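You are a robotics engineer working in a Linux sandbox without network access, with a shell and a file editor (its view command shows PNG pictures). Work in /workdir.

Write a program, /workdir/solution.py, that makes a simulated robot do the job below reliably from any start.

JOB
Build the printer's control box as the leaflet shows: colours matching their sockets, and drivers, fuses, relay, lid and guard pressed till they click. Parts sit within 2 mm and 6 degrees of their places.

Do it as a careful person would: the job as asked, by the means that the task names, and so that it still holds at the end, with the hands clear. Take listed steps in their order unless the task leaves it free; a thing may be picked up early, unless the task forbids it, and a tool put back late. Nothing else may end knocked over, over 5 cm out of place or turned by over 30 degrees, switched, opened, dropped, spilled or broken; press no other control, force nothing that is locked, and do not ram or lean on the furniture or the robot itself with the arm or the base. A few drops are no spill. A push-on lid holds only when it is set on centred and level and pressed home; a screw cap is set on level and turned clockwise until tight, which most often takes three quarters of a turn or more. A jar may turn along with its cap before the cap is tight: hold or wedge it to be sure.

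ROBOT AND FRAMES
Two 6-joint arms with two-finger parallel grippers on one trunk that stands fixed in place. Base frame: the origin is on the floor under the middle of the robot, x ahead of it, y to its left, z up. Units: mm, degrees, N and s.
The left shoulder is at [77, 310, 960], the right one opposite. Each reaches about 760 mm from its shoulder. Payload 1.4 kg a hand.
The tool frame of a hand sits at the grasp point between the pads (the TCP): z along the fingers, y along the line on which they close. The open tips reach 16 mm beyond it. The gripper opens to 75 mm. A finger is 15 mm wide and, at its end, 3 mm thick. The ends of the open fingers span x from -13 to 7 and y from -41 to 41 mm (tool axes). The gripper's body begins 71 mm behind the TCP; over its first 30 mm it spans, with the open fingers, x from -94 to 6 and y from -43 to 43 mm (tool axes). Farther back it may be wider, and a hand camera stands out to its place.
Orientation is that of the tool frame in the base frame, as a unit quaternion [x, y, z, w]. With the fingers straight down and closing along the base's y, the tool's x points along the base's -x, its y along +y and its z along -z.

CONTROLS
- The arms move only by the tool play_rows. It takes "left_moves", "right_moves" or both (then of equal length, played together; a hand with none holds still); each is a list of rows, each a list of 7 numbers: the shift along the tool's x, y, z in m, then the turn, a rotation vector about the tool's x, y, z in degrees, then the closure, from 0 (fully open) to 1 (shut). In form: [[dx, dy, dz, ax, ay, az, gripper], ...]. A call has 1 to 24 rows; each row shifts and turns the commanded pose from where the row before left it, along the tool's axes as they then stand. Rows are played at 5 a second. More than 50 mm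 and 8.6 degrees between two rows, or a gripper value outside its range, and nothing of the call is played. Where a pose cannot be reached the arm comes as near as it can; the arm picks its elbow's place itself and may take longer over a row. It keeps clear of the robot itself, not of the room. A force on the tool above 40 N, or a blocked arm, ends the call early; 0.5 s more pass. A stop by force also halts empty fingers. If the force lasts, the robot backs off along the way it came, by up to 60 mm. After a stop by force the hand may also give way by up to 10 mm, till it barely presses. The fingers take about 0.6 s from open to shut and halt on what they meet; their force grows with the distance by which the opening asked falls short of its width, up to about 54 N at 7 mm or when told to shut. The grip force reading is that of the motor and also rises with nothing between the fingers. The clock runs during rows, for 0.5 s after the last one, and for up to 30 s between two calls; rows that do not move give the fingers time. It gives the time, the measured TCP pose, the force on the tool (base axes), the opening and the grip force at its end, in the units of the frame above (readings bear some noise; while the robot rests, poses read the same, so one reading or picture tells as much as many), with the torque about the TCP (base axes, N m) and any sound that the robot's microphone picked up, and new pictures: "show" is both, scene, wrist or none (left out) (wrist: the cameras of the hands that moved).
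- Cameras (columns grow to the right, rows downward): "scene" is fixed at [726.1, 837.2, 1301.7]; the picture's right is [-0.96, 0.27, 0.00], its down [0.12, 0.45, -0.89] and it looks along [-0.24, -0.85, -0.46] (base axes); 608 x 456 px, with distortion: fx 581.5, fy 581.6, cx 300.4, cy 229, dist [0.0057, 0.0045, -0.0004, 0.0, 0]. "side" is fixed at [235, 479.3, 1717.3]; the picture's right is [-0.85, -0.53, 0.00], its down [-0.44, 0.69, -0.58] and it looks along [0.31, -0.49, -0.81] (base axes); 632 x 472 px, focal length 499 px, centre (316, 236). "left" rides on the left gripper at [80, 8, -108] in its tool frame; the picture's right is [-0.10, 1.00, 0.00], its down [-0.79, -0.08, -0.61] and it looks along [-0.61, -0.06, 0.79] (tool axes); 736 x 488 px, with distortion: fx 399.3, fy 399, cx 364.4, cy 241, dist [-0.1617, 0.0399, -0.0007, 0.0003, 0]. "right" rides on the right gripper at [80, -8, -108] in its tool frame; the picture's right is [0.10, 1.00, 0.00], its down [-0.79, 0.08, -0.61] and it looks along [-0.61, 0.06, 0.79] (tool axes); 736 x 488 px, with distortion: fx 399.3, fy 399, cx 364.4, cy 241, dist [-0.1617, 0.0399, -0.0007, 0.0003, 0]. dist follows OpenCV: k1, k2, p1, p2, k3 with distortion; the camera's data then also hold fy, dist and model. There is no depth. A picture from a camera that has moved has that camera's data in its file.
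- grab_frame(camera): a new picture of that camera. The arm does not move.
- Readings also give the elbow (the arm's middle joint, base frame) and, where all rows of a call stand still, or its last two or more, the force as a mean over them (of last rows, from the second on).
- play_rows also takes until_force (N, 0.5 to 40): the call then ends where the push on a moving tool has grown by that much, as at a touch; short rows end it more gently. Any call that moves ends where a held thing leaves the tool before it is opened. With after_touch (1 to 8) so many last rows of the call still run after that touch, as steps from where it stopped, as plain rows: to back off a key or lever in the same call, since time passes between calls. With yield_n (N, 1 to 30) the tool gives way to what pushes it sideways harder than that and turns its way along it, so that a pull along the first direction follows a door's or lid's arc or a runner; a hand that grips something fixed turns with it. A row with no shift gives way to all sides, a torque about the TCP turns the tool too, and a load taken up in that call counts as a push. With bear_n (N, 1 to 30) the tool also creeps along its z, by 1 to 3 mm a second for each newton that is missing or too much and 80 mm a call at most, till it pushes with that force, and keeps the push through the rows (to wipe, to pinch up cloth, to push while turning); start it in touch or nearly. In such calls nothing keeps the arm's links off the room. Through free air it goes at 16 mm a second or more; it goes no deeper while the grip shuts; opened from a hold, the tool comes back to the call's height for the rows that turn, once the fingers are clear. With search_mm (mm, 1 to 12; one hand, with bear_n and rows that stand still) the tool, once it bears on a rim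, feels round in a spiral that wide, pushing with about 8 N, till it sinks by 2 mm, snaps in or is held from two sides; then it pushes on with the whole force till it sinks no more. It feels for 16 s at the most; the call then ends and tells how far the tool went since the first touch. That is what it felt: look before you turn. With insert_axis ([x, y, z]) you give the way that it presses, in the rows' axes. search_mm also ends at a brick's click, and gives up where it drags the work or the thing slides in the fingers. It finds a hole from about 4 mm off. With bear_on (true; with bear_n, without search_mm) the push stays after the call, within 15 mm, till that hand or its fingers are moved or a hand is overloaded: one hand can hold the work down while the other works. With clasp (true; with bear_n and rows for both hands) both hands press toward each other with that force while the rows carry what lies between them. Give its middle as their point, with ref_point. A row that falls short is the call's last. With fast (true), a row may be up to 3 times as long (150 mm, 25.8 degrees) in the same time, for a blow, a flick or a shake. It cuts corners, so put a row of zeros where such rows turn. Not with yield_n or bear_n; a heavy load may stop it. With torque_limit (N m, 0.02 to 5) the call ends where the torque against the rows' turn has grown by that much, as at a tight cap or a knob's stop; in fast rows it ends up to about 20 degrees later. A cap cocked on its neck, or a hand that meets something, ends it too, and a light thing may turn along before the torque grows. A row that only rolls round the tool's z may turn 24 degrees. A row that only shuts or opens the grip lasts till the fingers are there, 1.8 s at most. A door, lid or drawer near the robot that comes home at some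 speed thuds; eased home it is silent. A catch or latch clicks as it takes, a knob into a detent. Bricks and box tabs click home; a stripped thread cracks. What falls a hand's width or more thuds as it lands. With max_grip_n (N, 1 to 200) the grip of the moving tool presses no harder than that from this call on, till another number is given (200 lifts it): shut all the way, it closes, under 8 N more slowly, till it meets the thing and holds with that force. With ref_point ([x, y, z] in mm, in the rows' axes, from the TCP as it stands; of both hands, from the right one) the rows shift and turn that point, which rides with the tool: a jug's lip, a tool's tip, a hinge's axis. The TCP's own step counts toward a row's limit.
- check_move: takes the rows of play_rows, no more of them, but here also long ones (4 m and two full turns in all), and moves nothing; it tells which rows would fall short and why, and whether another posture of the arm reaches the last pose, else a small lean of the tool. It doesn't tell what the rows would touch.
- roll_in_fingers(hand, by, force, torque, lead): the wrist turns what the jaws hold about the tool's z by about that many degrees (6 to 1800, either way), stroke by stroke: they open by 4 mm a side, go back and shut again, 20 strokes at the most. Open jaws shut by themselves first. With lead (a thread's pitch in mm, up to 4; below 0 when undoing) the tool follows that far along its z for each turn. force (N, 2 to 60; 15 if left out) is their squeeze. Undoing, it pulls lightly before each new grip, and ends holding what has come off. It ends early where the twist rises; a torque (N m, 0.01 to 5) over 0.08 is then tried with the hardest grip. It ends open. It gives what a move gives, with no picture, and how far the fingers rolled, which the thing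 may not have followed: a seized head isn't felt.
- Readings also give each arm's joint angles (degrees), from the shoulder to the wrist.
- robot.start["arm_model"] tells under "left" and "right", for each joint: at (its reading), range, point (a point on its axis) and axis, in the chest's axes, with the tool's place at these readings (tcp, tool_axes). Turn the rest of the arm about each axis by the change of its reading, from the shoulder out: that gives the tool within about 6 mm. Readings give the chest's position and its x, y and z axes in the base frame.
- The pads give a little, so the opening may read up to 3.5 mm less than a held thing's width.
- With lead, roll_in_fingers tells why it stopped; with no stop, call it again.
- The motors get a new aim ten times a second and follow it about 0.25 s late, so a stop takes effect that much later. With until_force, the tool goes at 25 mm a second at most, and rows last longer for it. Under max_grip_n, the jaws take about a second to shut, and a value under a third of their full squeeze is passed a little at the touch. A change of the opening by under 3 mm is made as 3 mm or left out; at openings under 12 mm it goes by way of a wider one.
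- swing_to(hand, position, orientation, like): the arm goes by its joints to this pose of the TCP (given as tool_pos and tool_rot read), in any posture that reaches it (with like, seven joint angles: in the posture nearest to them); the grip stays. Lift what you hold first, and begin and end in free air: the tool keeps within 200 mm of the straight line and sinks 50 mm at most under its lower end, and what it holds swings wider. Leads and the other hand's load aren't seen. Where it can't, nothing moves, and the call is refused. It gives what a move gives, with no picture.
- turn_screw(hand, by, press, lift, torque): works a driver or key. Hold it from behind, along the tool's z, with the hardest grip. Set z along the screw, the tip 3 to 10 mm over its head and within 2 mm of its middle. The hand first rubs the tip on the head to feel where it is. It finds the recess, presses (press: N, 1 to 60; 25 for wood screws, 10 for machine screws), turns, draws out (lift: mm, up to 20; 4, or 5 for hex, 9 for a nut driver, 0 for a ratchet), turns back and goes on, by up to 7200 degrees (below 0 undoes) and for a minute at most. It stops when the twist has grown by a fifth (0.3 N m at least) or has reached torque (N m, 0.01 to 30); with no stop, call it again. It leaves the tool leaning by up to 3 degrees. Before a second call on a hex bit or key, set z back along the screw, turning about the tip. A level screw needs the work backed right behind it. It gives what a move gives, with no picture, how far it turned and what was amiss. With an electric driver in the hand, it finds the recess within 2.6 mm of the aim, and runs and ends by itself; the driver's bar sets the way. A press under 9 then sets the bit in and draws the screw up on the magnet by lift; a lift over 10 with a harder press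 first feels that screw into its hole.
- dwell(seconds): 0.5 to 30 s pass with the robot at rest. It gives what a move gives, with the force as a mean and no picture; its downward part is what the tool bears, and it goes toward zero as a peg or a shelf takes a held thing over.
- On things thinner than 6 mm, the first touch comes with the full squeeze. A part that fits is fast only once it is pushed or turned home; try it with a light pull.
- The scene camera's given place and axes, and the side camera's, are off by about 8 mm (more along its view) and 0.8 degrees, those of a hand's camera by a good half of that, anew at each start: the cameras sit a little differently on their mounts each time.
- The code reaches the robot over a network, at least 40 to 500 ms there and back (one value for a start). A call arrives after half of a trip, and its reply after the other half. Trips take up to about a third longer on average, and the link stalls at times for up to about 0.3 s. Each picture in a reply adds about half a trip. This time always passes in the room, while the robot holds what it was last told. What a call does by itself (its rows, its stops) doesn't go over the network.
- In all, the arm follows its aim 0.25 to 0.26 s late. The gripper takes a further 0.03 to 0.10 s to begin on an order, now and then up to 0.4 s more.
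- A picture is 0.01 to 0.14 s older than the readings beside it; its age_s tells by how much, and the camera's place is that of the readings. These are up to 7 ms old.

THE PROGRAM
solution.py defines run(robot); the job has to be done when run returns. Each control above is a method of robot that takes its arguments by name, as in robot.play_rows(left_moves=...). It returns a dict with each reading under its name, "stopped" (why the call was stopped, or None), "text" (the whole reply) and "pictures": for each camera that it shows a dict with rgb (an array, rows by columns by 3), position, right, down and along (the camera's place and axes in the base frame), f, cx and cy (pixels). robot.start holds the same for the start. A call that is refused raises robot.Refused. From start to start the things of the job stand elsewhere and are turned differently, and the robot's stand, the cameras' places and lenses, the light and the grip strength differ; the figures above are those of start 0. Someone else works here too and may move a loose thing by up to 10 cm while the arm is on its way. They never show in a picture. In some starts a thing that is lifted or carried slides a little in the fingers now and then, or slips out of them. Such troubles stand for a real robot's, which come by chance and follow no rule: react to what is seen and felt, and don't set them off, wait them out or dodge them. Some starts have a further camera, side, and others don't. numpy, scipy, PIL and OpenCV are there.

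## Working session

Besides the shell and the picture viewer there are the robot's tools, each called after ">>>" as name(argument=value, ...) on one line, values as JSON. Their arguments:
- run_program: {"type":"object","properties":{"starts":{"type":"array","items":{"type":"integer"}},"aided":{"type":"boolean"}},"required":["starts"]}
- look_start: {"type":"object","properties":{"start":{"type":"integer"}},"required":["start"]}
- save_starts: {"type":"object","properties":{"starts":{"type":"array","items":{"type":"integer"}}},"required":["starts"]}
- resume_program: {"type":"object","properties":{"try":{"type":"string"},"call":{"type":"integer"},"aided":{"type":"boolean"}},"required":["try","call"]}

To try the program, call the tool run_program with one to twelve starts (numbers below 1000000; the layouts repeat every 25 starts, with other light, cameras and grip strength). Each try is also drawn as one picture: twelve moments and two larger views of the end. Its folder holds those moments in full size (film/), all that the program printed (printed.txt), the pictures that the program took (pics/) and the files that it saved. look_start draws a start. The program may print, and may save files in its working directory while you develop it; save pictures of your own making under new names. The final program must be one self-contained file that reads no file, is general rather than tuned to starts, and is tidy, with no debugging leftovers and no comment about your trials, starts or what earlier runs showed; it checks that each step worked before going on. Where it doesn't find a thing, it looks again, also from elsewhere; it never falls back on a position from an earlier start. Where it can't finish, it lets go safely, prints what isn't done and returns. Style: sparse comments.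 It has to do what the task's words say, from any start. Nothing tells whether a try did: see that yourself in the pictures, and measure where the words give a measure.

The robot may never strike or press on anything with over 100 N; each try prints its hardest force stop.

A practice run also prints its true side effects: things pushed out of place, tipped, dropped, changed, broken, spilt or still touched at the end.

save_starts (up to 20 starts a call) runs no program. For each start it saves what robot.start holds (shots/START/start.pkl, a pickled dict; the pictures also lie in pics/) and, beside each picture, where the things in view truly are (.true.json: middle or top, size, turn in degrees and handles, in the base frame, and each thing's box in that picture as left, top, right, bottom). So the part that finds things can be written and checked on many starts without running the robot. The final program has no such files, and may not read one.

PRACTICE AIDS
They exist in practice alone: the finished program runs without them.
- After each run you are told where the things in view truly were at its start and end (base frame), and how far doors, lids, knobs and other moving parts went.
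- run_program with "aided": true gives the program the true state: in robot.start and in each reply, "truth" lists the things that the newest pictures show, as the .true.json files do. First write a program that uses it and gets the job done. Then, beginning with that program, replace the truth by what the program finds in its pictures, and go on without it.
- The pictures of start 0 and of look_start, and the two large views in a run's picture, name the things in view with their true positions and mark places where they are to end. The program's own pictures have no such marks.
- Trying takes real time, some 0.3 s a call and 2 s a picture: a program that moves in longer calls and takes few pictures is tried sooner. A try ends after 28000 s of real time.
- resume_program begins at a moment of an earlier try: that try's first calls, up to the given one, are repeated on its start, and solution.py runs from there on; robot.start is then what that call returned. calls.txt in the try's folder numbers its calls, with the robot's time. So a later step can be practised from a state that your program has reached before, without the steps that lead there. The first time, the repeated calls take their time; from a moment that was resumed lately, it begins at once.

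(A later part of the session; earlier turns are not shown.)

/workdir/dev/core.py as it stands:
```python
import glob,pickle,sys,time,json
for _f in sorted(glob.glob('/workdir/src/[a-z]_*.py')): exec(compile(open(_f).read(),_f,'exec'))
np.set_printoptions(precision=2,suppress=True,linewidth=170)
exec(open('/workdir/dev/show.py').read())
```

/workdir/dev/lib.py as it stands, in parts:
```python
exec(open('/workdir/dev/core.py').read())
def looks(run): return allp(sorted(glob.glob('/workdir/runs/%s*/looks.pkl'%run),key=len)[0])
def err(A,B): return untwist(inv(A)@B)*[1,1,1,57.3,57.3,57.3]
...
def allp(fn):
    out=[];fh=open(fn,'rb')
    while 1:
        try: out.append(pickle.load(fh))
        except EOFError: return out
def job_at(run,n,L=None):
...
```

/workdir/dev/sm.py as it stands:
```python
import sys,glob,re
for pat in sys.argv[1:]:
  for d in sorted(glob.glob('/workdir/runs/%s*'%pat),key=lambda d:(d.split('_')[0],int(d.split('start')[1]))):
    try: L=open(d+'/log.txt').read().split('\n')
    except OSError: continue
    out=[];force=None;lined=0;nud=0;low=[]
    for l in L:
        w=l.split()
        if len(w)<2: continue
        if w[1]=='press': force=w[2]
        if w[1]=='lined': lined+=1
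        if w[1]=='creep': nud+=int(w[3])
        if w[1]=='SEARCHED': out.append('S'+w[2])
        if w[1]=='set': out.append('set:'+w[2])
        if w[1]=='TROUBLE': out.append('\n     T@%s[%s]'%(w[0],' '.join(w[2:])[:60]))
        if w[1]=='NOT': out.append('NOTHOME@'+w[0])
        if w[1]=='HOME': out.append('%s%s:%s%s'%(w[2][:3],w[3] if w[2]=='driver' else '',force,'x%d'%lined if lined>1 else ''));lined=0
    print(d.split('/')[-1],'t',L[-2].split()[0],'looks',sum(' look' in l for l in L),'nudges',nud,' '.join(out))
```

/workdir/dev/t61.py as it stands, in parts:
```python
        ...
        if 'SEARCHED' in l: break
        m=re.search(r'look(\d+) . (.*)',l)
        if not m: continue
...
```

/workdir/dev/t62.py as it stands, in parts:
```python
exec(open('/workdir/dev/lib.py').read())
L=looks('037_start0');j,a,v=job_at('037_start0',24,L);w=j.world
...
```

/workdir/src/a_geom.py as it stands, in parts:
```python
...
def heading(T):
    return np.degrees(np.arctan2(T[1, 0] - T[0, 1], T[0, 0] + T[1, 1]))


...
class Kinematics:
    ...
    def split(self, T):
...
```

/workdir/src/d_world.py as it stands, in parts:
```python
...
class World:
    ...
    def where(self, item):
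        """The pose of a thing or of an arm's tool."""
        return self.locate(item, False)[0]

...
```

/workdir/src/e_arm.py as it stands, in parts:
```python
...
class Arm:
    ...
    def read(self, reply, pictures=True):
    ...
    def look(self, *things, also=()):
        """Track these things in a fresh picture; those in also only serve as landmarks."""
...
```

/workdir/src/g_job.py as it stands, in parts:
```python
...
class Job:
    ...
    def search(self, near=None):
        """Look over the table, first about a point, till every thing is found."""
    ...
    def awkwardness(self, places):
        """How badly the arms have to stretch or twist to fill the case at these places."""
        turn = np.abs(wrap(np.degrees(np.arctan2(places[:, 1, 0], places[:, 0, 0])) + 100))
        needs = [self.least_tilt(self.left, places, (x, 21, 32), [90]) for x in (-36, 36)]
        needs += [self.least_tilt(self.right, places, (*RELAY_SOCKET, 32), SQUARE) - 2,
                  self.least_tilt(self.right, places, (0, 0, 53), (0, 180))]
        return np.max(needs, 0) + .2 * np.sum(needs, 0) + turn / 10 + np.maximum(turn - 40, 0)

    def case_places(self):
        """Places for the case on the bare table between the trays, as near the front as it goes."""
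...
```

>>> run_program(starts=[25,26,27,28,29,30,31,32,33,34,35,36])

```text
start 25: the program ran to its end; ended at 1143 s after 429 calls; force stops 0; side effects: none; picture: runs/040_start25/film.png
truly, at the start (base frame, mm): controller case middle [602.0, -51.0, 761.0], turned -179.0 degrees; main board middle [539.0, 133.0, 765.0], turned -90.0 degrees; case fan middle [564.0, -421.0, 759.0], turned -38.0 degrees; stepper driver middle [505.0, 273.0, 765.0], turned -90.0 degrees; stepper driver middle [505.0, 231.0, 765.0], turned -90.0 degrees; stepper driver middle [570.0, 273.0, 765.0], turned -90.0 degrees; stepper driver middle [570.0, 231.0, 765.0], turned -90.0 degrees; blade fuse middle [506.0, 321.0, 764.0], turned -90.0 degrees; blade fuse middle [571.0, 321.0, 764.0], turned -90.0 degrees; relay middle [524.0, -511.0, 758.0], turned -102.0 degrees; case lid middle [529.0, -210.0, 781.0], turned -91.0 degrees; fan guard middle [560.0, -313.0, 758.0], turned -135.0 degrees; lid tray middle [523.0, -288.0, 754.0], turned -91.0 degrees; board tray middle [535.0, 211.0, 755.0], turned -90.0 degrees
truly, at the end (base frame, mm): controller case middle [470.0, -31.0, 761.0], turned -91.0 degrees; main board middle [470.0, -31.0, 772.0], turned -91.0 degrees; case fan middle [469.0, -31.0, 811.0], turned -91.0 degrees; stepper driver middle [490.0, -67.0, 776.0], turned -92.0 degrees; stepper driver middle [491.0, -43.0, 776.0], turned -91.0 degrees; stepper driver middle [491.0, -19.0, 776.0], turned -91.0 degrees; stepper driver middle [491.0, 5.0, 776.0], turned -91.0 degrees; blade fuse middle [451.0, 8.0, 774.0], turned -91.0 degrees; blade fuse middle [450.0, -10.0, 774.0], turned -91.0 degrees; relay middle [449.0, -62.0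, 776.0], turned -91.0 degrees; case lid middle [470.0, -31.0, 795.0], turned -91.0 degrees; fan guard middle [470.0, -31.0, 821.0], turned 179.0 degrees; lid tray middle [523.0, -288.0, 754.0], turned -91.0 degrees; board tray middle [534.0, 211.0, 755.0], turned -90.0 degrees; red lead middle [533.0, -570.0, 752.0]; green lead middle [533.0, -638.0, 752.0]
truly, parts that move: brass insert slides from 0 (shut) to 3 (open) mm: 0 at the start, 0 to 0 on the way, 0 at the end; test fan turns from 0 (shut) to 360 (open) degrees: 0 at the start, 0 to 0 on the way, 0 at the end; insert press knob slides from 0 (shut) to 75 (open) mm: -0 at the start, -0 to -0 on the way, -0 at the end
The control box is built.
t 1143.2

start 26: the program ran to its end; ended at 910 s after 377 calls; force stops 0; side effects: none; picture: runs/040_start26/film.png
truly, at the start (base frame, mm): controller case middle [472.0, 55.0, 761.0], turned 102.0 degrees; main board middle [465.0, 253.0, 765.0], turned -93.0 degrees; case fan middle [420.0, -242.0, 759.0], turned -91.0 degrees; stepper driver middle [437.0, 394.0, 765.0], turned -93.0 degrees; stepper driver middle [435.0, 352.0, 765.0], turned -93.0 degrees; stepper driver middle [501.0, 391.0, 765.0], turned -93.0 degrees; stepper driver middle [500.0, 349.0, 765.0], turned -93.0 degrees; blade fuse middle [439.0, 442.0, 764.0], turned -93.0 degrees; blade fuse middle [504.0, 439.0, 764.0], turned -93.0 degrees; relay middle [458.0, -344.0, 762.0], turned 104.0 degrees; case lid middle [453.0, -110.0, 781.0], turned 126.0 degrees; fan guard middle [467.0, -410.0, 754.0], turned -113.0 degrees; lid tray middle [461.0, -205.0, 754.0], turned -91.0 degrees; board tray middle [464.0, 331.0, 755.0], turned -93.0 degrees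; soldering iron middle [725.0, -190.0, 789.0], turned -90.0 degrees; battery cell middle [610.0, 540.0, 759.0], turned 0.0 degrees
truly, at the end (base frame, mm): controller case middle [429.0, 54.0, 761.0], turned -60.0 degrees; main board middle [428.0, 55.0, 772.0], turned -60.0 degrees; case fan middle [420.0, -242.0, 759.0], turned -91.0 degrees; stepper driver middle [429.0, 97.0, 776.0], turned -60.0 degrees; stepper driver middle [441.0, 76.0, 776.0], turned -60.0 degrees; stepper driver middle [453.0, 55.0, 776.0], turned -59.0 degrees; stepper driver middle [403.0, 223.0, 765.0], turned -90.0 degrees; blade fuse middle [439.0, 442.0, 764.0], turned -93.0 degrees; blade fuse middle [504.0, 439.0, 764.0], turned -93.0 degrees; relay middle [458.0, -344.0, 762.0], turned 104.0 degrees; case lid middle [453.0, -110.0, 781.0], turned 126.0 degrees; fan guard middle [467.0, -410.0, 754.0], turned -113.0 degrees; board tray middle [464.0, 331.0, 755.0], turned -93.0 degrees; red lead middle [483.0, -470.0, 752.0]; green lead middle [483.0, -538.0, 752.0]; lid tray middle [461.0, -205.0, 754.0], turned -91.0 degrees
truly, parts that move: brass insert slides from 0 (shut) to 3 (open) mm: 0 at the start, 0 to 0 on the way, 0 at the end
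Again with the driver 4: a pose is out of reach.
Stopped: there is no way to bring the driver 4 to its place.
Not done: driver 4, red fuse, yellow fuse, relay, lid, fan, guard
t 909.9

start 27: the program ran to its end; ended at 962 s after 379 calls; force stops 0; side effects: none; picture: runs/040_start27/film.png
truly, at the start (base frame, mm): controller case middle [567.0, 1.0, 761.0], turned -83.0 degrees; main board middle [518.0, 208.0, 765.0], turned -88.0 degrees; case fan middle [478.0, -303.0, 759.0], turned -90.0 degrees; stepper driver middle [478.0, 347.0, 765.0], turned -88.0 degrees; stepper driver middle [480.0, 305.0, 765.0], turned -88.0 degrees; stepper driver middle [543.0, 349.0, 765.0], turned -88.0 degrees; stepper driver middle [545.0, 307.0, 765.0], turned -88.0 degrees; blade fuse middle [476.0, 394.0, 764.0], turned -88.0 degrees; blade fuse middle [541.0, 397.0, 764.0], turned -88.0 degrees; relay middle [542.0, -440.0, 758.0], turned 168.0 degrees; case lid middle [556.0, -204.0, 781.0], turned -95.0 degrees; fan guard middle [489.0, -368.0, 758.0], turned 8.0 degrees; lid tray middle [518.0, -265.0, 754.0], turned -90.0 degrees; board tray middle [510.0, 286.0, 755.0], turned -88.0 degrees
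truly, at the end (base frame, mm): controller case middle [455.0, 32.0, 761.0], turned -89.0 degrees; main board middle [455.0, 32.0, 772.0], turned -88.0 degrees; case fan middle [455.0, 31.0, 811.0], turned -179.0 degrees; stepper driver middle [475.0, 68.0, 776.0], turned -88.0 degrees; stepper driver middle [476.0, 44.0, 776.0], turned -88.0 degrees; stepper driver middle [476.0, 20.0, 776.0], turned -88.0 degrees; stepper driver middle [476.0, -4.0, 776.0], turned -89.0 degrees; blade fuse middle [434.0, 69.0, 774.0], turned -89.0 degrees; blade fuse middle [435.0, 51.0, 774.0], turned -88.0 degrees; relay middle [436.0, -1.0, 776.0], turned 91.0 degrees; case lid middle [455.0, 32.0, 795.0], turned -89.0 degrees; fan guard middle [455.0, 32.0, 821.0], turned 2.0 degrees; lid tray middle [518.0, -265.0, 754.0], turned -90.0 degrees; board tray middle [510.0, 286.0, 755.0], turned -88.0 degrees; red lead middle [533.0, -520.0, 752.0]; green lead middle [533.0, -588.0, 752.0]
truly, parts that move: brass insert slides from 0 (shut) to 3 (open) mm: 0 at the start, 0 to 0 on the way, 0 at the end
The control box is built.
t 961.6

start 28: the program ran to its end; ended at 1093 s after 425 calls; force stops 0; side effects: none; picture: runs/040_start28/film.png
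truly, at the start (base frame, mm): controller case middle [398.0, 9.0, 761.0], turned 15.0 degrees; main board middle [431.0, 188.0, 765.0], turned -92.0 degrees; case fan middle [376.0, -298.0, 759.0], turned -92.0 degrees; stepper driver middle [402.0, 329.0, 765.0], turned -92.0 degrees; stepper driver middle [400.0, 288.0, 765.0], turned -92.0 degrees; stepper driver middle [467.0, 327.0, 765.0], turned -92.0 degrees; stepper driver middle [465.0, 285.0, 765.0], turned -92.0 degrees; blade fuse middle [404.0, 377.0, 764.0], turned -92.0 degrees; blade fuse middle [469.0, 374.0, 764.0], turned -92.0 degrees; relay middle [481.0, -391.0, 762.0], turned 153.0 degrees; case lid middle [426.0, -184.0, 781.0], turned -92.0 degrees; fan guard middle [478.0, -286.0, 758.0], turned 19.0 degrees; lid tray middle [418.0, -262.0, 754.0], turned -92.0 degrees; board tray middle [429.0, 266.0, 755.0], turned -92.0 degrees; battery cell middle [560.0, 490.0, 759.0], turned 0.0 degrees; battery cell middle [570.0, 525.0, 759.0], turned 0.0 degrees
truly, at the end (base frame, mm): controller case middle [373.0, 31.0, 761.0], turned -97.0 degrees; main board middle [373.0, 30.0, 772.0], turned -97.0 degrees; case fan middle [373.0, 30.0, 811.0], turned -7.0 degrees; stepper driver middle [398.0, 64.0, 776.0], turned -97.0 degrees; stepper driver middle [392.0, 16.0, 776.0], turned -97.0 degrees; stepper driver middle [395.0, 40.0, 776.0], turned -97.0 degrees; stepper driver middle [390.0, -8.0, 776.0], turned -97.0 degrees; blade fuse middle [357.0, 71.0, 774.0], turned -97.0 degrees; blade fuse middle [356.0, 53.0, 774.0], turned -97.0 degrees; relay middle [350.0, 1.0, 776.0], turned -97.0 degrees; case lid middle [373.0, 31.0, 795.0], turned -97.0 degrees; fan guard middle [373.0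, 31.0, 821.0], turned 83.0 degrees; lid tray middle [418.0, -262.0, 754.0], turned -92.0 degrees; red lead middle [433.0, -520.0, 752.0]; board tray middle [429.0, 266.0, 755.0], turned -92.0 degrees; green lead middle [433.0, -588.0, 752.0]
truly, parts that move: brass insert slides from 0 (shut) to 3 (open) mm: 0 at the start, 0 to 0 on the way, 0 at the end; cell charger test button slides from 0 (shut) to 3 (open) mm: -0 at the start, -0 to -0 on the way, -0 at the end
The control box is built.
t 1092.7

start 29: the program ran to its end; ended at 946 s after 380 calls; force stops 0; side effects: none; picture: runs/040_start29/film.png
truly, at the start (base frame, mm): controller case middle [611.0, -3.0, 761.0], turned 172.0 degrees; main board middle [533.0, 196.0, 765.0], turned -86.0 degrees; case fan middle [465.0, -396.0, 759.0], turned -164.0 degrees; stepper driver middle [489.0, 333.0, 765.0], turned -86.0 degrees; stepper driver middle [492.0, 291.0, 765.0], turned -86.0 degrees; stepper driver middle [554.0, 338.0, 765.0], turned -86.0 degrees; stepper driver middle [557.0, 296.0, 765.0], turned -86.0 degrees; blade fuse middle [486.0, 381.0, 764.0], turned -86.0 degrees; blade fuse middle [551.0, 385.0, 764.0], turned -86.0 degrees; relay middle [631.0, -351.0, 758.0], turned -66.0 degrees; case lid middle [510.0, -206.0, 781.0], turned -89.0 degrees; fan guard middle [548.0, -321.0, 758.0], turned -89.0 degrees; red lead middle [533.0, -520.0, 752.0]; lid tray middle [507.0, -284.0, 754.0], turned -89.0 degrees; green lead middle [533.0, -588.0, 752.0]; board tray middle [523.0, 273.0, 755.0], turned -86.0 degrees
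truly, at the end (base frame, mm): controller case middle [457.0, 25.0, 761.0], turned -89.0 degrees; main board middle [457.0, 25.0, 772.0], turned -89.0 degrees; case fan middle [457.0, 25.0, 811.0], turned -179.0 degrees; stepper driver middle [478.0, 38.0, 776.0], turned -89.0 degrees; stepper driver middle [477.0, 62.0, 776.0], turned -88.0 degrees; stepper driver middle [479.0, -10.0, 776.0], turned -88.0 degrees; stepper driver middle [478.0, 14.0, 776.0], turned -89.0 degrees; blade fuse middle [436.0, 63.0, 774.0], turned -89.0 degrees; blade fuse middle [436.0, 45.0, 774.0], turned -89.0 degrees; relay middle [437.0, -7.0, 776.0], turned -89.0 degrees; case lid middle [457.0, 25.0, 795.0], turned -89.0 degrees; fan guard middle [457.0, 25.0, 821.0], turned -89.0 degrees; lid tray middle [507.0, -284.0, 754.0], turned -89.0 degrees; board tray middle [523.0, 273.0, 755.0], turned -86.0 degrees; red lead middle [533.0, -520.0, 752.0]; green lead middle [533.0, -588.0, 752.0]
truly, parts that move: brass insert slides from 0 (shut) to 3 (open) mm: 0 at the start, 0 to 0 on the way, 0 at the end
The control box is built.
t 946.1

start 30: the program ran to its end; ended at 955 s after 386 calls; force stops 0; side effects: none; picture: runs/040_start30/film.png
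truly, at the start (base frame, mm): controller case middle [404.0, 60.0, 761.0], turned 55.0 degrees; main board middle [422.0, 254.0, 765.0], turned -85.0 degrees; case fan middle [386.0, -328.0, 759.0], turned -93.0 degrees; stepper driver middle [375.0, 390.0, 765.0], turned -85.0 degrees; stepper driver middle [379.0, 349.0, 765.0], turned -85.0 degrees; stepper driver middle [439.0, 396.0, 765.0], turned -85.0 degrees; stepper driver middle [443.0, 354.0, 765.0], turned -85.0 degrees; blade fuse middle [370.0, 438.0, 764.0], turned -85.0 degrees; blade fuse middle [435.0, 444.0, 764.0], turned -85.0 degrees; relay middle [457.0, -401.0, 758.0], turned -171.0 degrees; case lid middle [377.0, -192.0, 781.0], turned -60.0 degrees; fan guard middle [450.0, -329.0, 758.0], turned -68.0 degrees; lid tray middle [405.0, -209.0, 754.0], turned -89.0 degrees; board tray middle [410.0, 331.0, 755.0], turned -85.0 degrees; soldering iron middle [675.0, -190.0, 789.0], turned -90.0 degrees; brass insert middle [580.0, 390.0, 772.0], slid to 0.0 (shut 0.0, open 3.0)
truly, at the end (base frame, mm): controller case middle [357.0, 50.0, 761.0], turned -98.0 degrees; main board middle [356.0, 51.0, 772.0], turned -98.0 degrees; case fan middle [357.0, 50.0, 811.0], turned -98.0 degrees; stepper driver middle [375.0, 36.0, 776.0], turned -98.0 degrees; stepper driver middle [372.0, 12.0, 776.0], turned -98.0 degrees; stepper driver middle [382.0, 83.0, 776.0], turned -99.0 degrees; stepper driver middle [379.0, 60.0, 776.0], turned -98.0 degrees; blade fuse middle [342.0, 91.0, 774.0], turned -98.0 degrees; blade fuse middle [340.0, 73.0, 774.0], turned -98.0 degrees; relay middle [332.0, 22.0, 776.0], turned 82.0 degrees; case lid middle [357.0, 50.0, 795.0], turned -98.0 degrees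; fan guard middle [357.0, 50.0, 821.0], turned -99.0 degrees; board tray middle [410.0, 331.0, 755.0], turned -85.0 degrees; red lead middle [433.0, -470.0, 752.0]; green lead middle [433.0, -538.0, 752.0]; lid tray middle [405.0, -209.0, 754.0], turned -89.0 degrees
truly, parts that move: brass insert slides from 0 (shut) to 3 (open) mm: 0 at the start, 0 to 0 on the way, 0 at the end; test fan turns from 0 (shut) to 360 (open) degrees: 0 at the start, 0 to 0 on the way, 0 at the end
Again with the guard: the guard is not where it was.
The control box is built.
t 955.3

start 31: the program ran to its end; ended at 1143 s after 428 calls; force stops 0; side effects: none; picture: runs/040_start31/film.png
truly, at the start (base frame, mm): controller case middle [411.0, -39.0, 761.0], turned -89.0 degrees; main board middle [387.0, 133.0, 765.0], turned -88.0 degrees; case fan middle [334.0, -430.0, 759.0], turned 150.0 degrees; stepper driver middle [347.0, 271.0, 765.0], turned -88.0 degrees; stepper driver middle [348.0, 229.0, 765.0], turned -88.0 degrees; stepper driver middle [412.0, 274.0, 765.0], turned -88.0 degrees; stepper driver middle [413.0, 232.0, 765.0], turned -88.0 degrees; blade fuse middle [345.0, 319.0, 764.0], turned -88.0 degrees; blade fuse middle [410.0, 321.0, 764.0], turned -88.0 degrees; relay middle [483.0, -507.0, 758.0], turned 98.0 degrees; case lid middle [384.0, -217.0, 781.0], turned 33.0 degrees; fan guard middle [361.0, -335.0, 758.0], turned -51.0 degrees; board tray middle [379.0, 210.0, 755.0], turned -88.0 degrees; lid tray middle [370.0, -301.0, 754.0], turned -86.0 degrees; brass insert middle [530.0, 290.0, 772.0], slid to 0.0 (shut 0.0, open 3.0); sensor block middle [530.0, 290.0, 761.0], turned -82.0 degrees
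truly, at the end (base frame, mm): controller case middle [317.0, -32.0, 761.0], turned -88.0 degrees; main board middle [317.0, -32.0, 772.0], turned -88.0 degrees; case fan middle [317.0, -32.0, 811.0], turned -178.0 degrees; stepper driver middle [340.0, -67.0, 776.0], turned -88.0 degrees; stepper driver middle [339.0, -43.0, 776.0], turned -87.0 degrees; stepper driver middle [338.0, -19.0, 776.0], turned -88.0 degrees; stepper driver middle [337.0, 5.0, 776.0], turned -88.0 degrees; blade fuse middle [296.0, 5.0, 774.0], turned -88.0 degrees; blade fuse middle [297.0, -13.0, 774.0], turned -88.0 degrees; relay middle [299.0, -65.0, 776.0], turned 92.0 degrees; case lid middle [317.0, -32.0, 795.0], turned 92.0 degrees; fan guard middle [317.0, -32.0, 821.0], turned 92.0 degrees; lid tray middle [370.0, -301.0, 754.0], turned -86.0 degrees; red lead middle [383.0, -570.0, 752.0]; board tray middle [379.0, 210.0, 755.0], turned -88.0 degrees; red plug middle [474.0, -553.0, 755.0], turned 1.0 degrees
truly, parts that move: brass insert slides from 0 (shut) to 3 (open) mm: 0 at the start, 0 to 0 on the way, 0 at the end; test fan turns from 0 (shut) to 360 (open) degrees: 0 at the start, 0 to 0 on the way, 0 at the end; cell charger test button slides from 0 (shut) to 3 (open) mm: -0 at the start, -0 to -0 on the way, -0 at the end
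The control box is built.
t 1142.9

start 32: the program ran to its end; ended at 1144 s after 459 calls; force stops 0; side effects: none; picture: runs/040_start32/film.png
truly, at the start (base frame, mm): controller case middle [540.0, -40.0, 761.0], turned -167.0 degrees; main board middle [520.0, 143.0, 765.0], turned -97.0 degrees; case fan middle [481.0, -388.0, 759.0], turned 156.0 degrees; stepper driver middle [501.0, 286.0, 765.0], turned -97.0 degrees; stepper driver middle [497.0, 244.0, 765.0], turned -97.0 degrees; stepper driver middle [566.0, 279.0, 765.0], turned -97.0 degrees; stepper driver middle [561.0, 237.0, 765.0], turned -97.0 degrees; blade fuse middle [507.0, 333.0, 764.0], turned -97.0 degrees; blade fuse middle [572.0, 326.0, 764.0], turned -97.0 degrees; relay middle [470.0, -458.0, 762.0], turned 143.0 degrees; case lid middle [527.0, -242.0, 781.0], turned -93.0 degrees; fan guard middle [560.0, -405.0, 758.0], turned 143.0 degrees; lid tray middle [519.0, -320.0, 754.0], turned -93.0 degrees; board tray middle [524.0, 221.0, 755.0], turned -97.0 degrees
truly, at the end (base frame, mm): controller case middle [468.0, -10.0, 761.0], turned -97.0 degrees; main board middle [468.0, -10.0, 772.0], turned -97.0 degrees; case fan middle [468.0, -10.0, 811.0], turned 173.0 degrees; stepper driver middle [490.0, -1.0, 776.0], turned -97.0 degrees; stepper driver middle [493.0, 23.0, 776.0], turned -97.0 degrees; stepper driver middle [485.0, -48.0, 776.0], turned -97.0 degrees; stepper driver middle [488.0, -24.0, 776.0], turned -97.0 degrees; blade fuse middle [452.0, 30.0, 774.0], turned -97.0 degrees; blade fuse middle [451.0, 12.0, 774.0], turned -97.0 degrees; relay middle [444.0, -39.0, 776.0], turned -97.0 degrees; case lid middle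 [468.0, -10.0, 795.0], turned -97.0 degrees; fan guard middle [468.0, -10.0, 821.0], turned 173.0 degrees; lid tray middle [520.0, -320.0, 754.0], turned -93.0 degrees; board tray middle [524.0, 221.0, 755.0], turned -97.0 degrees; red lead middle [533.0, -570.0, 752.0]; green lead middle [533.0, -638.0, 752.0]
truly, parts that move: brass insert slides from 0 (shut) to 3 (open) mm: 0 at the start, 0 to 0 on the way, 0 at the end; test fan turns from 0 (shut) to 360 (open) degrees: 0 at the start, 0 to 0 on the way, 0 at the end
Again with the relay: the relay is not where it was.
Again with the relay: the relay is not where it was.
Again with the relay: the relay is not where it was.
Again with the lid: the lid is not where it was.
The control box is built.
t 1143.8

start 33: the program ran to its end; ended at 1127 s after 450 calls; force stops 0; side effects: none; picture: runs/040_start33/film.png
truly, at the start (base frame, mm): controller case middle [598.0, -17.0, 761.0], turned -77.0 degrees; main board middle [522.0, 191.0, 765.0], turned -94.0 degrees; case fan middle [484.0, -334.0, 759.0], turned -87.0 degrees; stepper driver middle [497.0, 333.0, 765.0], turned -94.0 degrees; stepper driver middle [494.0, 291.0, 765.0], turned -94.0 degrees; stepper driver middle [562.0, 328.0, 765.0], turned -94.0 degrees; stepper driver middle [559.0, 287.0, 765.0], turned -94.0 degrees; blade fuse middle [500.0, 380.0, 764.0], turned -94.0 degrees; blade fuse middle [565.0, 376.0, 764.0], turned -94.0 degrees; relay middle [600.0, -385.0, 762.0], turned 130.0 degrees; case lid middle [543.0, -237.0, 781.0], turned 13.0 degrees; fan guard middle [494.0, -418.0, 758.0], turned -56.0 degrees; board tray middle [523.0, 269.0, 755.0], turned -94.0 degrees; lid tray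 middle [521.0, -294.0, 754.0], turned -87.0 degrees
truly, at the end (base frame, mm): controller case middle [464.0, 18.0, 761.0], turned -90.0 degrees; main board middle [464.0, 18.0, 772.0], turned -90.0 degrees; case fan middle [464.0, 18.0, 811.0], turned -90.0 degrees; stepper driver middle [485.0, 6.0, 776.0], turned -90.0 degrees; stepper driver middle [485.0, 54.0, 776.0], turned -90.0 degrees; stepper driver middle [485.0, 30.0, 776.0], turned -90.0 degrees; stepper driver middle [485.0, -18.0, 776.0], turned -90.0 degrees; blade fuse middle [444.0, 56.0, 774.0], turned -90.0 degrees; blade fuse middle [444.0, 38.0, 774.0], turned -90.0 degrees; relay middle [445.0, -14.0, 776.0], turned 90.0 degrees; case lid middle [464.0, 18.0, 795.0], turned 90.0 degrees; fan guard middle [464.0, 18.0, 821.0], turned -90.0 degrees; lid tray middle [521.0, -294.0, 754.0], turned -87.0 degrees; board tray middle [523.0, 269.0, 755.0], turned -94.0 degrees; red lead middle [533.0, -520.0, 752.0]; green lead middle [533.0, -588.0, 752.0]
truly, parts that move: brass insert slides from 0 (shut) to 3 (open) mm: 0 at the start, 0 to 0 on the way, 0 at the end
The control box is built.
t 1127.3

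start 34: the program ran to its end; ended at 1316 s after 623 calls; force stops 0; side effects: none; picture: runs/040_start34/film.png
truly, at the start (base frame, mm): controller case middle [513.0, 6.0, 761.0], turned -15.0 degrees; main board middle [486.0, 196.0, 765.0], turned -89.0 degrees; case fan middle [518.0, -448.0, 755.0], turned 1.0 degrees; stepper driver middle [449.0, 335.0, 765.0], turned -89.0 degrees; stepper driver middle [449.0, 293.0, 765.0], turned -89.0 degrees; stepper driver middle [514.0, 336.0, 765.0], turned -89.0 degrees; stepper driver middle [514.0, 294.0, 765.0], turned -89.0 degrees; blade fuse middle [448.0, 383.0, 764.0], turned -89.0 degrees; blade fuse middle [513.0, 384.0, 764.0], turned -89.0 degrees; relay middle [484.0, -386.0, 762.0], turned 73.0 degrees; case lid middle [470.0, -163.0, 781.0], turned -92.0 degrees; fan guard middle [413.0, -375.0, 758.0], turned -27.0 degrees; lid tray middle [463.0, -241.0, 754.0], turned -92.0 degrees; board tray middle [480.0, 274.0, 755.0], turned -89.0 degrees; battery cell middle [610.0, 490.0, 759.0], turned 0.0 degrees; soldering iron middle [725.0, -240.0, 789.0], turned -90.0 degrees
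truly, at the end (base frame, mm): controller case middle [416.0, 32.0, 761.0], turned -97.0 degrees; main board middle [415.0, 32.0, 772.0], turned -97.0 degrees; case fan middle [415.0, 33.0, 811.0], turned -7.0 degrees; stepper driver middle [441.0, 66.0, 776.0], turned -97.0 degrees; stepper driver middle [438.0, 42.0, 776.0], turned -97.0 degrees; stepper driver middle [432.0, -6.0, 776.0], turned -97.0 degrees; stepper driver middle [435.0, 18.0, 776.0], turned -97.0 degrees; blade fuse middle [400.0, 73.0, 774.0], turned -97.0 degrees; blade fuse middle [398.0, 55.0, 774.0], turned -97.0 degrees; relay middle [392.0, 3.0, 776.0], turned -98.0 degrees; case lid middle [416.0, 32.0, 795.0], turned -97.0 degrees; fan guard middle [416.0, 32.0, 821.0], turned -97.0 degrees; red lead middle [483.0, -520.0, 752.0]; board tray middle [479.0, 273.0, 755.0], turned -89.0 degrees; lid tray middle [463.0, -241.0, 754.0], turned -92.0 degrees; green lead middle [483.0, -588.0, 752.0]
truly, parts that move: brass insert slides from 0 (shut) to 3 (open) mm: 0 at the start, 0 to 0 on the way, 0 at the end; test fan turns from 0 (shut) to 360 (open) degrees: 0 at the start, 0 to 0 on the way, 0 at the end
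The control box is built.
t 1315.9

start 35: the program ran to its end; ended at 1003 s after 387 calls; force stops 0; side effects: none; picture: runs/040_start35/film.png
truly, at the start (base frame, mm): controller case middle [485.0, -49.0, 761.0], turned 7.0 degrees; main board middle [456.0, 143.0, 765.0], turned -89.0 degrees; case fan middle [433.0, -363.0, 759.0], turned 46.0 degrees; stepper driver middle [419.0, 283.0, 765.0], turned -89.0 degrees; stepper driver middle [420.0, 241.0, 765.0], turned -89.0 degrees; stepper driver middle [484.0, 284.0, 765.0], turned -89.0 degrees; stepper driver middle [485.0, 242.0, 765.0], turned -89.0 degrees; blade fuse middle [418.0, 330.0, 764.0], turned -89.0 degrees; blade fuse middle [483.0, 331.0, 764.0], turned -89.0 degrees; relay middle [591.0, -366.0, 758.0], turned 159.0 degrees; case lid middle [424.0, -235.0, 781.0], turned 103.0 degrees; fan guard middle [515.0, -350.0, 758.0], turned 149.0 degrees; lid tray middle [451.0, -325.0, 754.0], turned -89.0 degrees; board tray middle [450.0, 221.0, 755.0], turned -89.0 degrees
truly, at the end (base frame, mm): controller case middle [391.0, -23.0, 761.0], turned -91.0 degrees; main board middle [391.0, -23.0, 772.0], turned -90.0 degrees; case fan middle [391.0, -23.0, 811.0], turned 89.0 degrees; stepper driver middle [412.0, -59.0, 776.0], turned -90.0 degrees; stepper driver middle [412.0, -11.0, 776.0], turned -91.0 degrees; stepper driver middle [412.0, -35.0, 776.0], turned -90.0 degrees; stepper driver middle [412.0, 13.0, 776.0], turned -91.0 degrees; blade fuse middle [372.0, 15.0, 774.0], turned -90.0 degrees; blade fuse middle [371.0, -3.0, 774.0], turned -90.0 degrees; relay middle [371.0, -55.0, 776.0], turned 89.0 degrees; case lid middle [391.0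, -23.0, 795.0], turned 90.0 degrees; fan guard middle [391.0, -23.0, 821.0], turned -91.0 degrees; lid tray middle [451.0, -325.0, 754.0], turned -89.0 degrees; board tray middle [450.0, 221.0, 755.0], turned -89.0 degrees; red lead middle [483.0, -570.0, 752.0]; green lead middle [483.0, -638.0, 752.0]
truly, parts that move: brass insert slides from 0 (shut) to 3 (open) mm: 0 at the start, 0 to 0 on the way, 0 at the end
The control box is built.
t 1002.5

start 36: the program ran to its end; ended at 1257 s after 547 calls; force stops 0; side effects: none; picture: runs/040_start36/film.png
truly, at the start (base frame, mm): controller case middle [456.0, 36.0, 761.0], turned -151.0 degrees; main board middle [466.0, 247.0, 765.0], turned -94.0 degrees; case fan middle [451.0, -318.0, 759.0], turned -32.0 degrees; stepper driver middle [442.0, 390.0, 765.0], turned -94.0 degrees; stepper driver middle [438.0, 348.0, 765.0], turned -94.0 degrees; stepper driver middle [506.0, 385.0, 765.0], turned -94.0 degrees; stepper driver middle [503.0, 343.0, 765.0], turned -94.0 degrees; blade fuse middle [445.0, 437.0, 764.0], turned -94.0 degrees; blade fuse middle [510.0, 432.0, 764.0], turned -94.0 degrees; relay middle [546.0, -375.0, 762.0], turned 132.0 degrees; case lid middle [433.0, -141.0, 781.0], turned -41.0 degrees; fan guard middle [512.0, -272.0, 758.0], turned -87.0 degrees; board tray middle [467.0, 325.0, 755.0], turned -94.0 degrees; lid tray middle [470.0, -236.0, 754.0], turned -87.0 degrees; brass insert middle [630.0, 390.0, 772.0], slid to 0.0 (shut 0.0, open 3.0); sensor block middle [630.0, 390.0, 761.0], turned -82.0 degrees
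truly, at the end (base frame, mm): controller case middle [410.0, 37.0, 761.0], turned -88.0 degrees; main board middle [410.0, 37.0, 772.0], turned -88.0 degrees; case fan middle [410.0, 37.0, 811.0], turned 2.0 degrees; stepper driver middle [430.0, 73.0, 776.0], turned -89.0 degrees; stepper driver middle [431.0, 25.0, 776.0], turned -89.0 degrees; stepper driver middle [431.0, 49.0, 776.0], turned -88.0 degrees; stepper driver middle [432.0, 1.0, 776.0], turned -88.0 degrees; blade fuse middle [389.0, 74.0, 774.0], turned -89.0 degrees; blade fuse middle [390.0, 56.0, 774.0], turned -88.0 degrees; relay middle [391.0, 4.0, 776.0], turned -88.0 degrees; case lid middle [410.0, 37.0, 795.0], turned -89.0 degrees; fan guard middle [410.0, 37.0, 821.0], turned 2.0 degrees; red lead middle [483.0, -470.0, 752.0]; board tray middle [467.0, 325.0, 755.0], turned -95.0 degrees; lid tray middle [470.0, -236.0, 754.0], turned -87.0 degrees; green lead middle [483.0, -538.0, 752.0]
truly, parts that move: brass insert slides from 0 (shut) to 3 (open) mm: 0 at the start, 0 to 0 on the way, 0 at the end
The control box is built.
t 1256.8
```

```bash
cd /workdir && python dev/sm.py 040 && awk '/SEARCHED/{f=1} f' runs/040_start26/log.txt | grep -v "look\|creep\|  + \|press\|sink" | cut -c1-200
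```

```text
040_start25 t 1135.7 looks 145 nudges 134 S256s set:case boa:2.5 dri1:15 dri2:15 dri3:11 dri4:15x2 red:15 yel:18 set:relay rel:21 lid:15 fan:4 gua:18
040_start26 t 905.1 looks 118 nudges 175 S227s set:case boa:2.5 dri1:15 dri2:18 dri3:15 
     T@715.1[a pose is out of reach] set:driver set:driver set:driver set:driver set:driver
040_start27 t 954.1 looks 137 nudges 103 S186s set:case boa:2.5 dri1:15 dri2:18 dri3:21 dri4:21 red:15 yel:15 set:relay set:relay rel:18 lid:11 fan:2.5 gua:15
040_start28 t 1085.0 looks 154 nudges 140 S220s set:case boa:2.5 dri1:18 dri2:18 dri3:15 dri4:21 red:15 yel:15 set:relay set:relay rel:18 lid:18 fan:4 gua:15
040_start29 t 938.6 looks 130 nudges 114 S170s set:case boa:2.5 dri1:15 dri2:15 dri3:24 dri4:18 red:18 yel:15 set:relay rel:21 lid:18 fan:3 gua:18
040_start30 t 947.6 looks 137 nudges 125 S127s set:case boa:2.5 dri1:21 dri2:15 dri3:15 dri4:15 red:21 yel:15 set:relay rel:18 lid:15 fan:3 
     T@876.6[the guard is not where it was] S8s gua:15
040_start31 t 1135.1 looks 148 nudges 116 S224s set:case boa:3 dri1:15 dri2:15 dri3:18 dri4:18 red:15 yel:18 set:relay set:relay rel:24 lid:18 fan:4 gua:18
040_start32 t 1136.7 looks 157 nudges 151 S175s set:case boa:2.5 dri1:15 dri2:15 dri3:11 dri4:15 red:15 yel:15 
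     T@726.7[the relay is not where it was] S10s 
     T@757.5[the relay is not where it was] S25s 
     T@831.2[the relay is not where it was] set:relay set:relay rel:18 
     T@973.2[the lid is not where it was] S7s lid:18 fan:4 gua:7
040_start33 t 1119.6 looks 145 nudges 146 S191s set:case boa:2.5 dri1:21 dri2:15 dri3:18 dri4:21x2 red:18 yel:15 set:relay set:relay rel:21 lid:18 fan:4 gua:11x2
040_start34 t 1308.4 looks 162 nudges 304 S144s set:case boa:2.5 dri1:18 dri2:15 dri3:15 dri4:21 red:18 yel:15 set:relay rel:18 lid:15 fan:5x6 gua:11
040_start35 t 994.9 looks 137 nudges 110 S158s set:case boa:2.5 dri1:18 dri2:18 dri3:15 dri4:15 red:18 yel:15 set:relay set:relay rel:21 lid:18 fan:4 gua:18
040_start36 t 1248.9 looks 161 nudges 231 S161s set:case boa:2.5 dri1:27 dri2:15 dri3:15 dri4:15x2 red:15 yel:15 set:relay set:relay rel:21 lid:21 fan:3 gua:11x2
 228.9 SEARCHED 227s cpu 81
 228.9 PLAN case left w 3.0 tilt 5 6 [23. 53. 73. 47. 95. 33.] [  43.   58.   64.   58.   86. -110.] to [419.  52. 750.] yaw -60 up 1.00 cpu 0.1
 261.8  took case 2.4 [ 0.04 -0.37 -0.38 -0.35 -0.14  0.09]
 283.6  set case [-2.84 -1.45 -2.15 -0.35  0.    0.14]
 283.6 PLAN board left w 20 tilt 6 6 [ 8. 41. 94. 37. 92.  3.] [34. 47. 82. 47. 97. 61.] to [417.  54. 760.] yaw -60 up 1.00 cpu 0.0
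 307.4  took board 19.2 [ 0.11  0.34  0.1  -0.27 -0.3  -0.  ]
 329.5  lined board [ 0. -0.] [ 2.62  1.24 11.55  0.23  0.21  0.15]
 340.8 HOME board [-0.09 -0.33  0.42  0.05 -0.06  0.05]
 340.8 PLAN driver 1 left w 12.0 tilt 6 6 [-12.  38.  99.  34.  91. -17.] [28. 43. 88. 43. 97. 55.] to [417.  96. 764.] yaw -60 up 1.00 cpu 0.0
 368.6  took driver 1 11.1 [ 0.08 -0.27  0.14 -0.84 -0.11  0.16]
 390.5  lined driver 1 [-0.  0.] [ 2.87  1.6  12.32  0.15  0.05 -0.08]
 398.9    >> ['heard: snap']
 404.9 HOME driver 1 [ 0.18  0.21  0.14 -0.12  0.11  0.02]
 404.9 PLAN driver 2 left w 12.0 tilt 6 5 [ -7.  37. 101.  34.  91. -12.] [29. 47. 80. 47. 96. 57.] to [429.  75. 764.] yaw -60 up 1.00 cpu 0.0
 425.4  took driver 2 11.1 [-0.06 -0.29  0.81 -0.02  0.13  0.06]
 451.7  lined driver 2 [-0.  0.] [ 1.74  1.1  11.45  0.71  0.67  0.11]
 461.7    >> ['heard: snap']
 467.5 HOME driver 2 [ 0.18  0.16  0.11 -0.09  0.15 -0.03]
 467.5 PLAN driver 3 left w 12.0 tilt 8 4 [-10.  49.  80.  41.  90. -15.] [31. 54. 67. 55. 96. 58.] to [442.  54. 764.] yaw -60 up 1.00 cpu 0.0
 490.4  took driver 3 11.1 [-0.    0.45  0.66 -0.13  0.01  0.06]
 523.8  lined driver 3 [-0.  0.] [ 2.91  1.43 12.73 -3.39  1.92  0.02]
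 532.4    >> ['heard: snap']
 538.2 HOME driver 3 [ 0.28  0.07  0.04 -0.04  0.15  0.06]
 538.2 PLAN driver 4 left w 12.0 tilt 15 6 [ -6.  42.  93.  28.  90. -10.] [33. 61. 54. 62. 99. 60.] to [455.  32. 764.] yaw -60 up 0.99 cpu 0.0
 560.7  took driver 4 11.1 [ 0.01  0.04 -0.45 -0.13 -0.1   0.  ]
 641.9  lined driver 4 [-0.  0.] [11.57  6.27 27.29 -8.    4.66  0.39]
 715.1 TROUBLE a pose is out of reach
 720.2 PLAN driver 4 None 1 cpu 0.0
 720.2 PLAN driver 4 left w 12.0 tilt 7 14 [33. 71. 21. 84. 99. 60.] [-14.  39.  98.  33.  80. -60.] to [456. 400. 754.] yaw -135 up 1.00 cpu 0.0
 720.2  took driver 4 11.1 [-0.  0. -0.  0.  0.  0.]
 743.3  set driver 4 [ 3.82 -1.12  0.31 -0.85 -0.5   0.47]
 743.3 PLAN driver 4 None 1 cpu 0.0
 743.3 PLAN driver 4 left w 12.0 tilt 5 6 [-10.  43.  91.  41.  87. -57.] [  3.  45.  87.  41.  88. -44.] to [477. 299. 754.] yaw -135 up 1.00 cpu 0.4
 764.1  took driver 4 11.1 [-0.04 -0.41  0.49 -0.35 -0.04 -0.04]
 779.8  set driver 4 [ 3.97 -1.15  0.07 -1.02 -1.99 -0.82]
 779.8 PLAN driver 4 None 1 cpu 0.0
 779.8 PLAN driver 4 left w 12.0 tilt 5 6 [  3.  46.  84.  45.  87. -45.] [ 6. 44. 88. 43. 97. 64.] to [475. 239. 754.] yaw -30 up 1.00 cpu 0.3
 803.5  took driver 4 11.2 [-0.24 -0.34 -0.23 -0.16  0.18 -0.13]
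 825.4  set driver 4 [-0.28 -3.62 -0.12 -1.07 -0.33 -0.62]
 825.4 PLAN driver 4 None 1 cpu 0.0
 825.4 PLAN driver 4 left w 12.0 tilt 5 6 [ 6. 44. 88. 43. 96. 63.] [ -4.  44.  89.  45.  86. -96.] to [480. 359. 754.] yaw 180 up 1.00 cpu 0.4
 842.1  took driver 4 11.1 [-0.04  0.29  0.12 -0.16  0.21 -0.06]
 861.3  set driver 4 [ 3.19  2.16  0.32 -0.97 -0.63 -0.3 ]
 861.3 PLAN driver 4 None 1 cpu 0.0
 861.3 PLAN driver 4 left w 12.0 tilt 5 6 [ -3.  44.  89.  45.  87. -96.] [ 13.  33. 109.  30.  93.  10.] to [396. 222. 754.] yaw -90 up 1.00 cpu 0.6
 886.3  took driver 4 11.1 [-0.07  0.13  0.56  0.79 -0.01 -0.1 ]
 905.1  set driver 4 [ 2.1  -2.66 -0.47 -0.73 -0.87 -0.81]
```

```bash
cd /workdir && cat > dev/t63.py <<'E'
exec(open('/workdir/dev/lib.py').read())
import re,time
for d in sorted(glob.glob('/workdir/runs/0[34]*_*')):
    run=d.split('/')[-1]
    if run[:3] not in sys.argv[1:]: continue
    txt=open(d+'/log.txt').read();L=allp(d+'/looks.pkl');out=[]
    for key in ('PLAN board','PLAN driver 4'):
        i=txt.index(key);n=int(re.findall(r'look(\d+)',txt[:i])[-1])
        j,a,v=job_at(run,n,L);T=j.world.where(j.case);pl=j.case_places();c=j.awkwardness(pl);k=c.argmin()
        out.append('now %4.1f min %4.1f yaw %4.0f best %4.0f'%(j.awkwardness(T[None])[0],c[k],heading(T),heading(pl[k])))
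    print(run,*out,re.search(r'PLAN driver 4 .*?tilt (-?\d+ -?\d+) \[.*?\] (\[.*?\])',txt).groups(),sep=' | ')
E
python dev/t63.py 037 040; grep -n "" runs/040_start34/log.txt | awk '/PLAN fan/{f=1} /HOME fan/{exit} f' | cut -c1-150 | head -90
```

```text
287: 798.4 PLAN fan right w 40 tilt 9 9 [-17.  57.  67.  45.  88. -20.] [43. 56. 56. 60. 97. 48.] to [413.  32. 805.] yaw -8 up 1.00 cpu 0.0
288: 806.3   look108 r fan 0.74,s4 n185
289: 809.5   look109 r fan 0.75,s1 n181
290: 812.5   look110 r fan 0.72,s2 n174
291: 814.2   creep True 1
292: 819.6   look111 r fan 0.67,s0 n147
293: 819.6  took fan 39.5 [ 0.54 -0.02  0.5  -0.19  0.4  -0.21]
294: 827.3   look112 r fan 0.68,s0 n147
295: 827.3       + lid 0.77,s2 n284
296: 830.3   look113 r fan 0.62,s0 n147
297: 830.3       + lid 0.74,s1 n272
298: 840.9   creep False 6
299: 844.2   look114 r fan 0.63,s0 n147
300: 844.2       + lid 0.74,s0 n269
301: 855.6   creep False 7
302: 858.9   look115 r fan 0.63,s0 n147
303: 858.9       + lid 0.73,s0 n265
304: 864.4   creep False 3
305: 867.8   look116 r fan 0.64,s0 n147
306: 867.8       + lid 0.73,s0 n268
307: 876.6   creep False 5
308: 879.9   look117 r fan 0.62,s0 n147
309: 879.9       + lid 0.72,s0 n264
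310: 886.3   creep True 4
311: 887.2   look118 r fan 0.60,s0 n147
312: 887.2       + lid 0.73,s1 n270
313: 887.2  lined fan [-0.  0.] [ 0.6   1.61 19.83 -0.22 -0.75 -0.16]
314: 889.2   sink [-1.63 -1.29 15.13] [-0.93 -1.95  2.64]
315: 894.1   look119 r fan 0.63,s0 n147
316: 894.1       + lid 0.73,s1 n270
317: 907.2   creep False 8
318: 910.5   look120 r fan 0.62,s0 n147
319: 910.5       + lid 0.74,s0 n266
320: 912.6   creep False 1
321: 915.9   look121 r fan 0.63,s0 n147
322: 915.9       + lid 0.77,s0 n251
323: 918.0   creep False 1
324: 921.4   look122 r fan 0.65,s0 n147
325: 921.4       + lid 0.76,s2 n247
326: 936.3   creep True 9
327: 937.1   look123 r fan 0.63,s0 n147
328: 937.1       + lid 0.72,s5 n277
329: 939.3   creep True 1
330: 940.1   look124 r fan 0.60,s0 n147
331: 940.1       + lid 0.72,s1 n272
332: 940.1  lined fan [-0.  0.] [ 0.87  1.35 21.05  0.1  -0.21 -0.27]
333: 942.2   sink [-1.98 -2.4  15.47] [-2.2  -2.87  2.3 ]
334: 946.8   look125 r fan 0.62,s0 n147
335: 946.8       + lid 0.74,s0 n275
336: 959.1   creep True 8
337: 960.0   look126 r fan 0.61,s0 n147
338: 960.0       + lid 0.73,s2 n265
339: 969.1   creep False 6
340: 972.4   look127 r fan 0.62,s0 n147
341: 972.4       + lid 0.73,s1 n262
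342: 976.3   creep False 2
343: 979.6   look128 r fan 0.64,s0 n147
344: 979.6       + lid 0.75,s0 n260
345: 981.7   creep True 1
346: 982.6   look129 r fan 0.60,s0 n147
347: 982.6       + lid 0.74,s1 n274
348:1004.6   creep False 14
349:1005.5   look130 r fan 0.63,s0 n147
350:1005.5       + lid 0.75,s1 n255
351:1005.5  lined fan [-1. -0.] [-2.99 -0.84 17.24 -1.03 -0.48  0.01]
352:1007.6   sink [-4.27 -1.92 15.57] [ 0.51 -0.24  4.37]
353:1012.4   look131 r fan 0.64,s0 n147
354:1012.4       + lid 0.74,s1 n258
355:1023.1   creep False 6
356:1026.4   look132 r fan 0.61,s0 n147
357:1026.4       + lid 0.73,s3 n266
358:1029.9   creep False 2
359:1033.3   look133 r fan 0.63,s0 n147
360:1033.3       + lid 0.74,s1 n258
361:1036.8   creep True 2
362:1037.8   look134 r fan 0.60,s0 n147
363:1037.8       + lid 0.73,s0 n271
364:1054.9   creep True 11
365:1055.8   look135 r fan 0.60,s0 n147
366:1055.8       + lid 0.73,s0 n274
367:1069.6   creep False 9
368:1072.9   look136 r fan 0.62,s0 n147
369:1072.9       + lid 0.74,s3 n266
370:1072.9  lined fan [1. 0.] [-1.65 -5.12 20.38 -1.45  0.65 -0.18]
371:1075.1   sink [-3.26 -6.74 15.3 ] [-0.52 -1.25  3.78]
372:1080.2   look137 r fan 0.60,s1 n147
373:1080.2       + lid 0.73,s0 n277
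374:1089.9   creep True 6
375:1090.8   look138 r fan 0.61,s1 n147
376:1090.8       + lid 0.75,s1 n270Traceback (most recent call last):
  File "/workdir/dev/t63.py", line 9, in <module>
    j,a,v=job_at(run,n,L);T=j.world.where(j.case);pl=j.case_places();c=j.awkwardness(pl);k=c.argmin()
                                                     ~~~~~~~~~~~~~^^
  File "/workdir/src/g_job.py", line 274, in case_places
    middles = np.array([self.world.where(tray)[:3, 3] for tray in self.trays])
                        ~~~~~~~~~~~~~~~~^^^^^^
  File "/workdir/src/d_world.py", line 76, in where
    return self.locate(item, False)[0]
           ~~~~~~~~~~~^^^^^^^^^^^^^
  File "/workdir/src/d_world.py", line 71, in locate
    G[:, item.slot] += adjoint(base @ pose(item.T[:3, 3]))
                                           ~~~~~~^^^^^^^
TypeError: 'NoneType' object is not subscriptable
```

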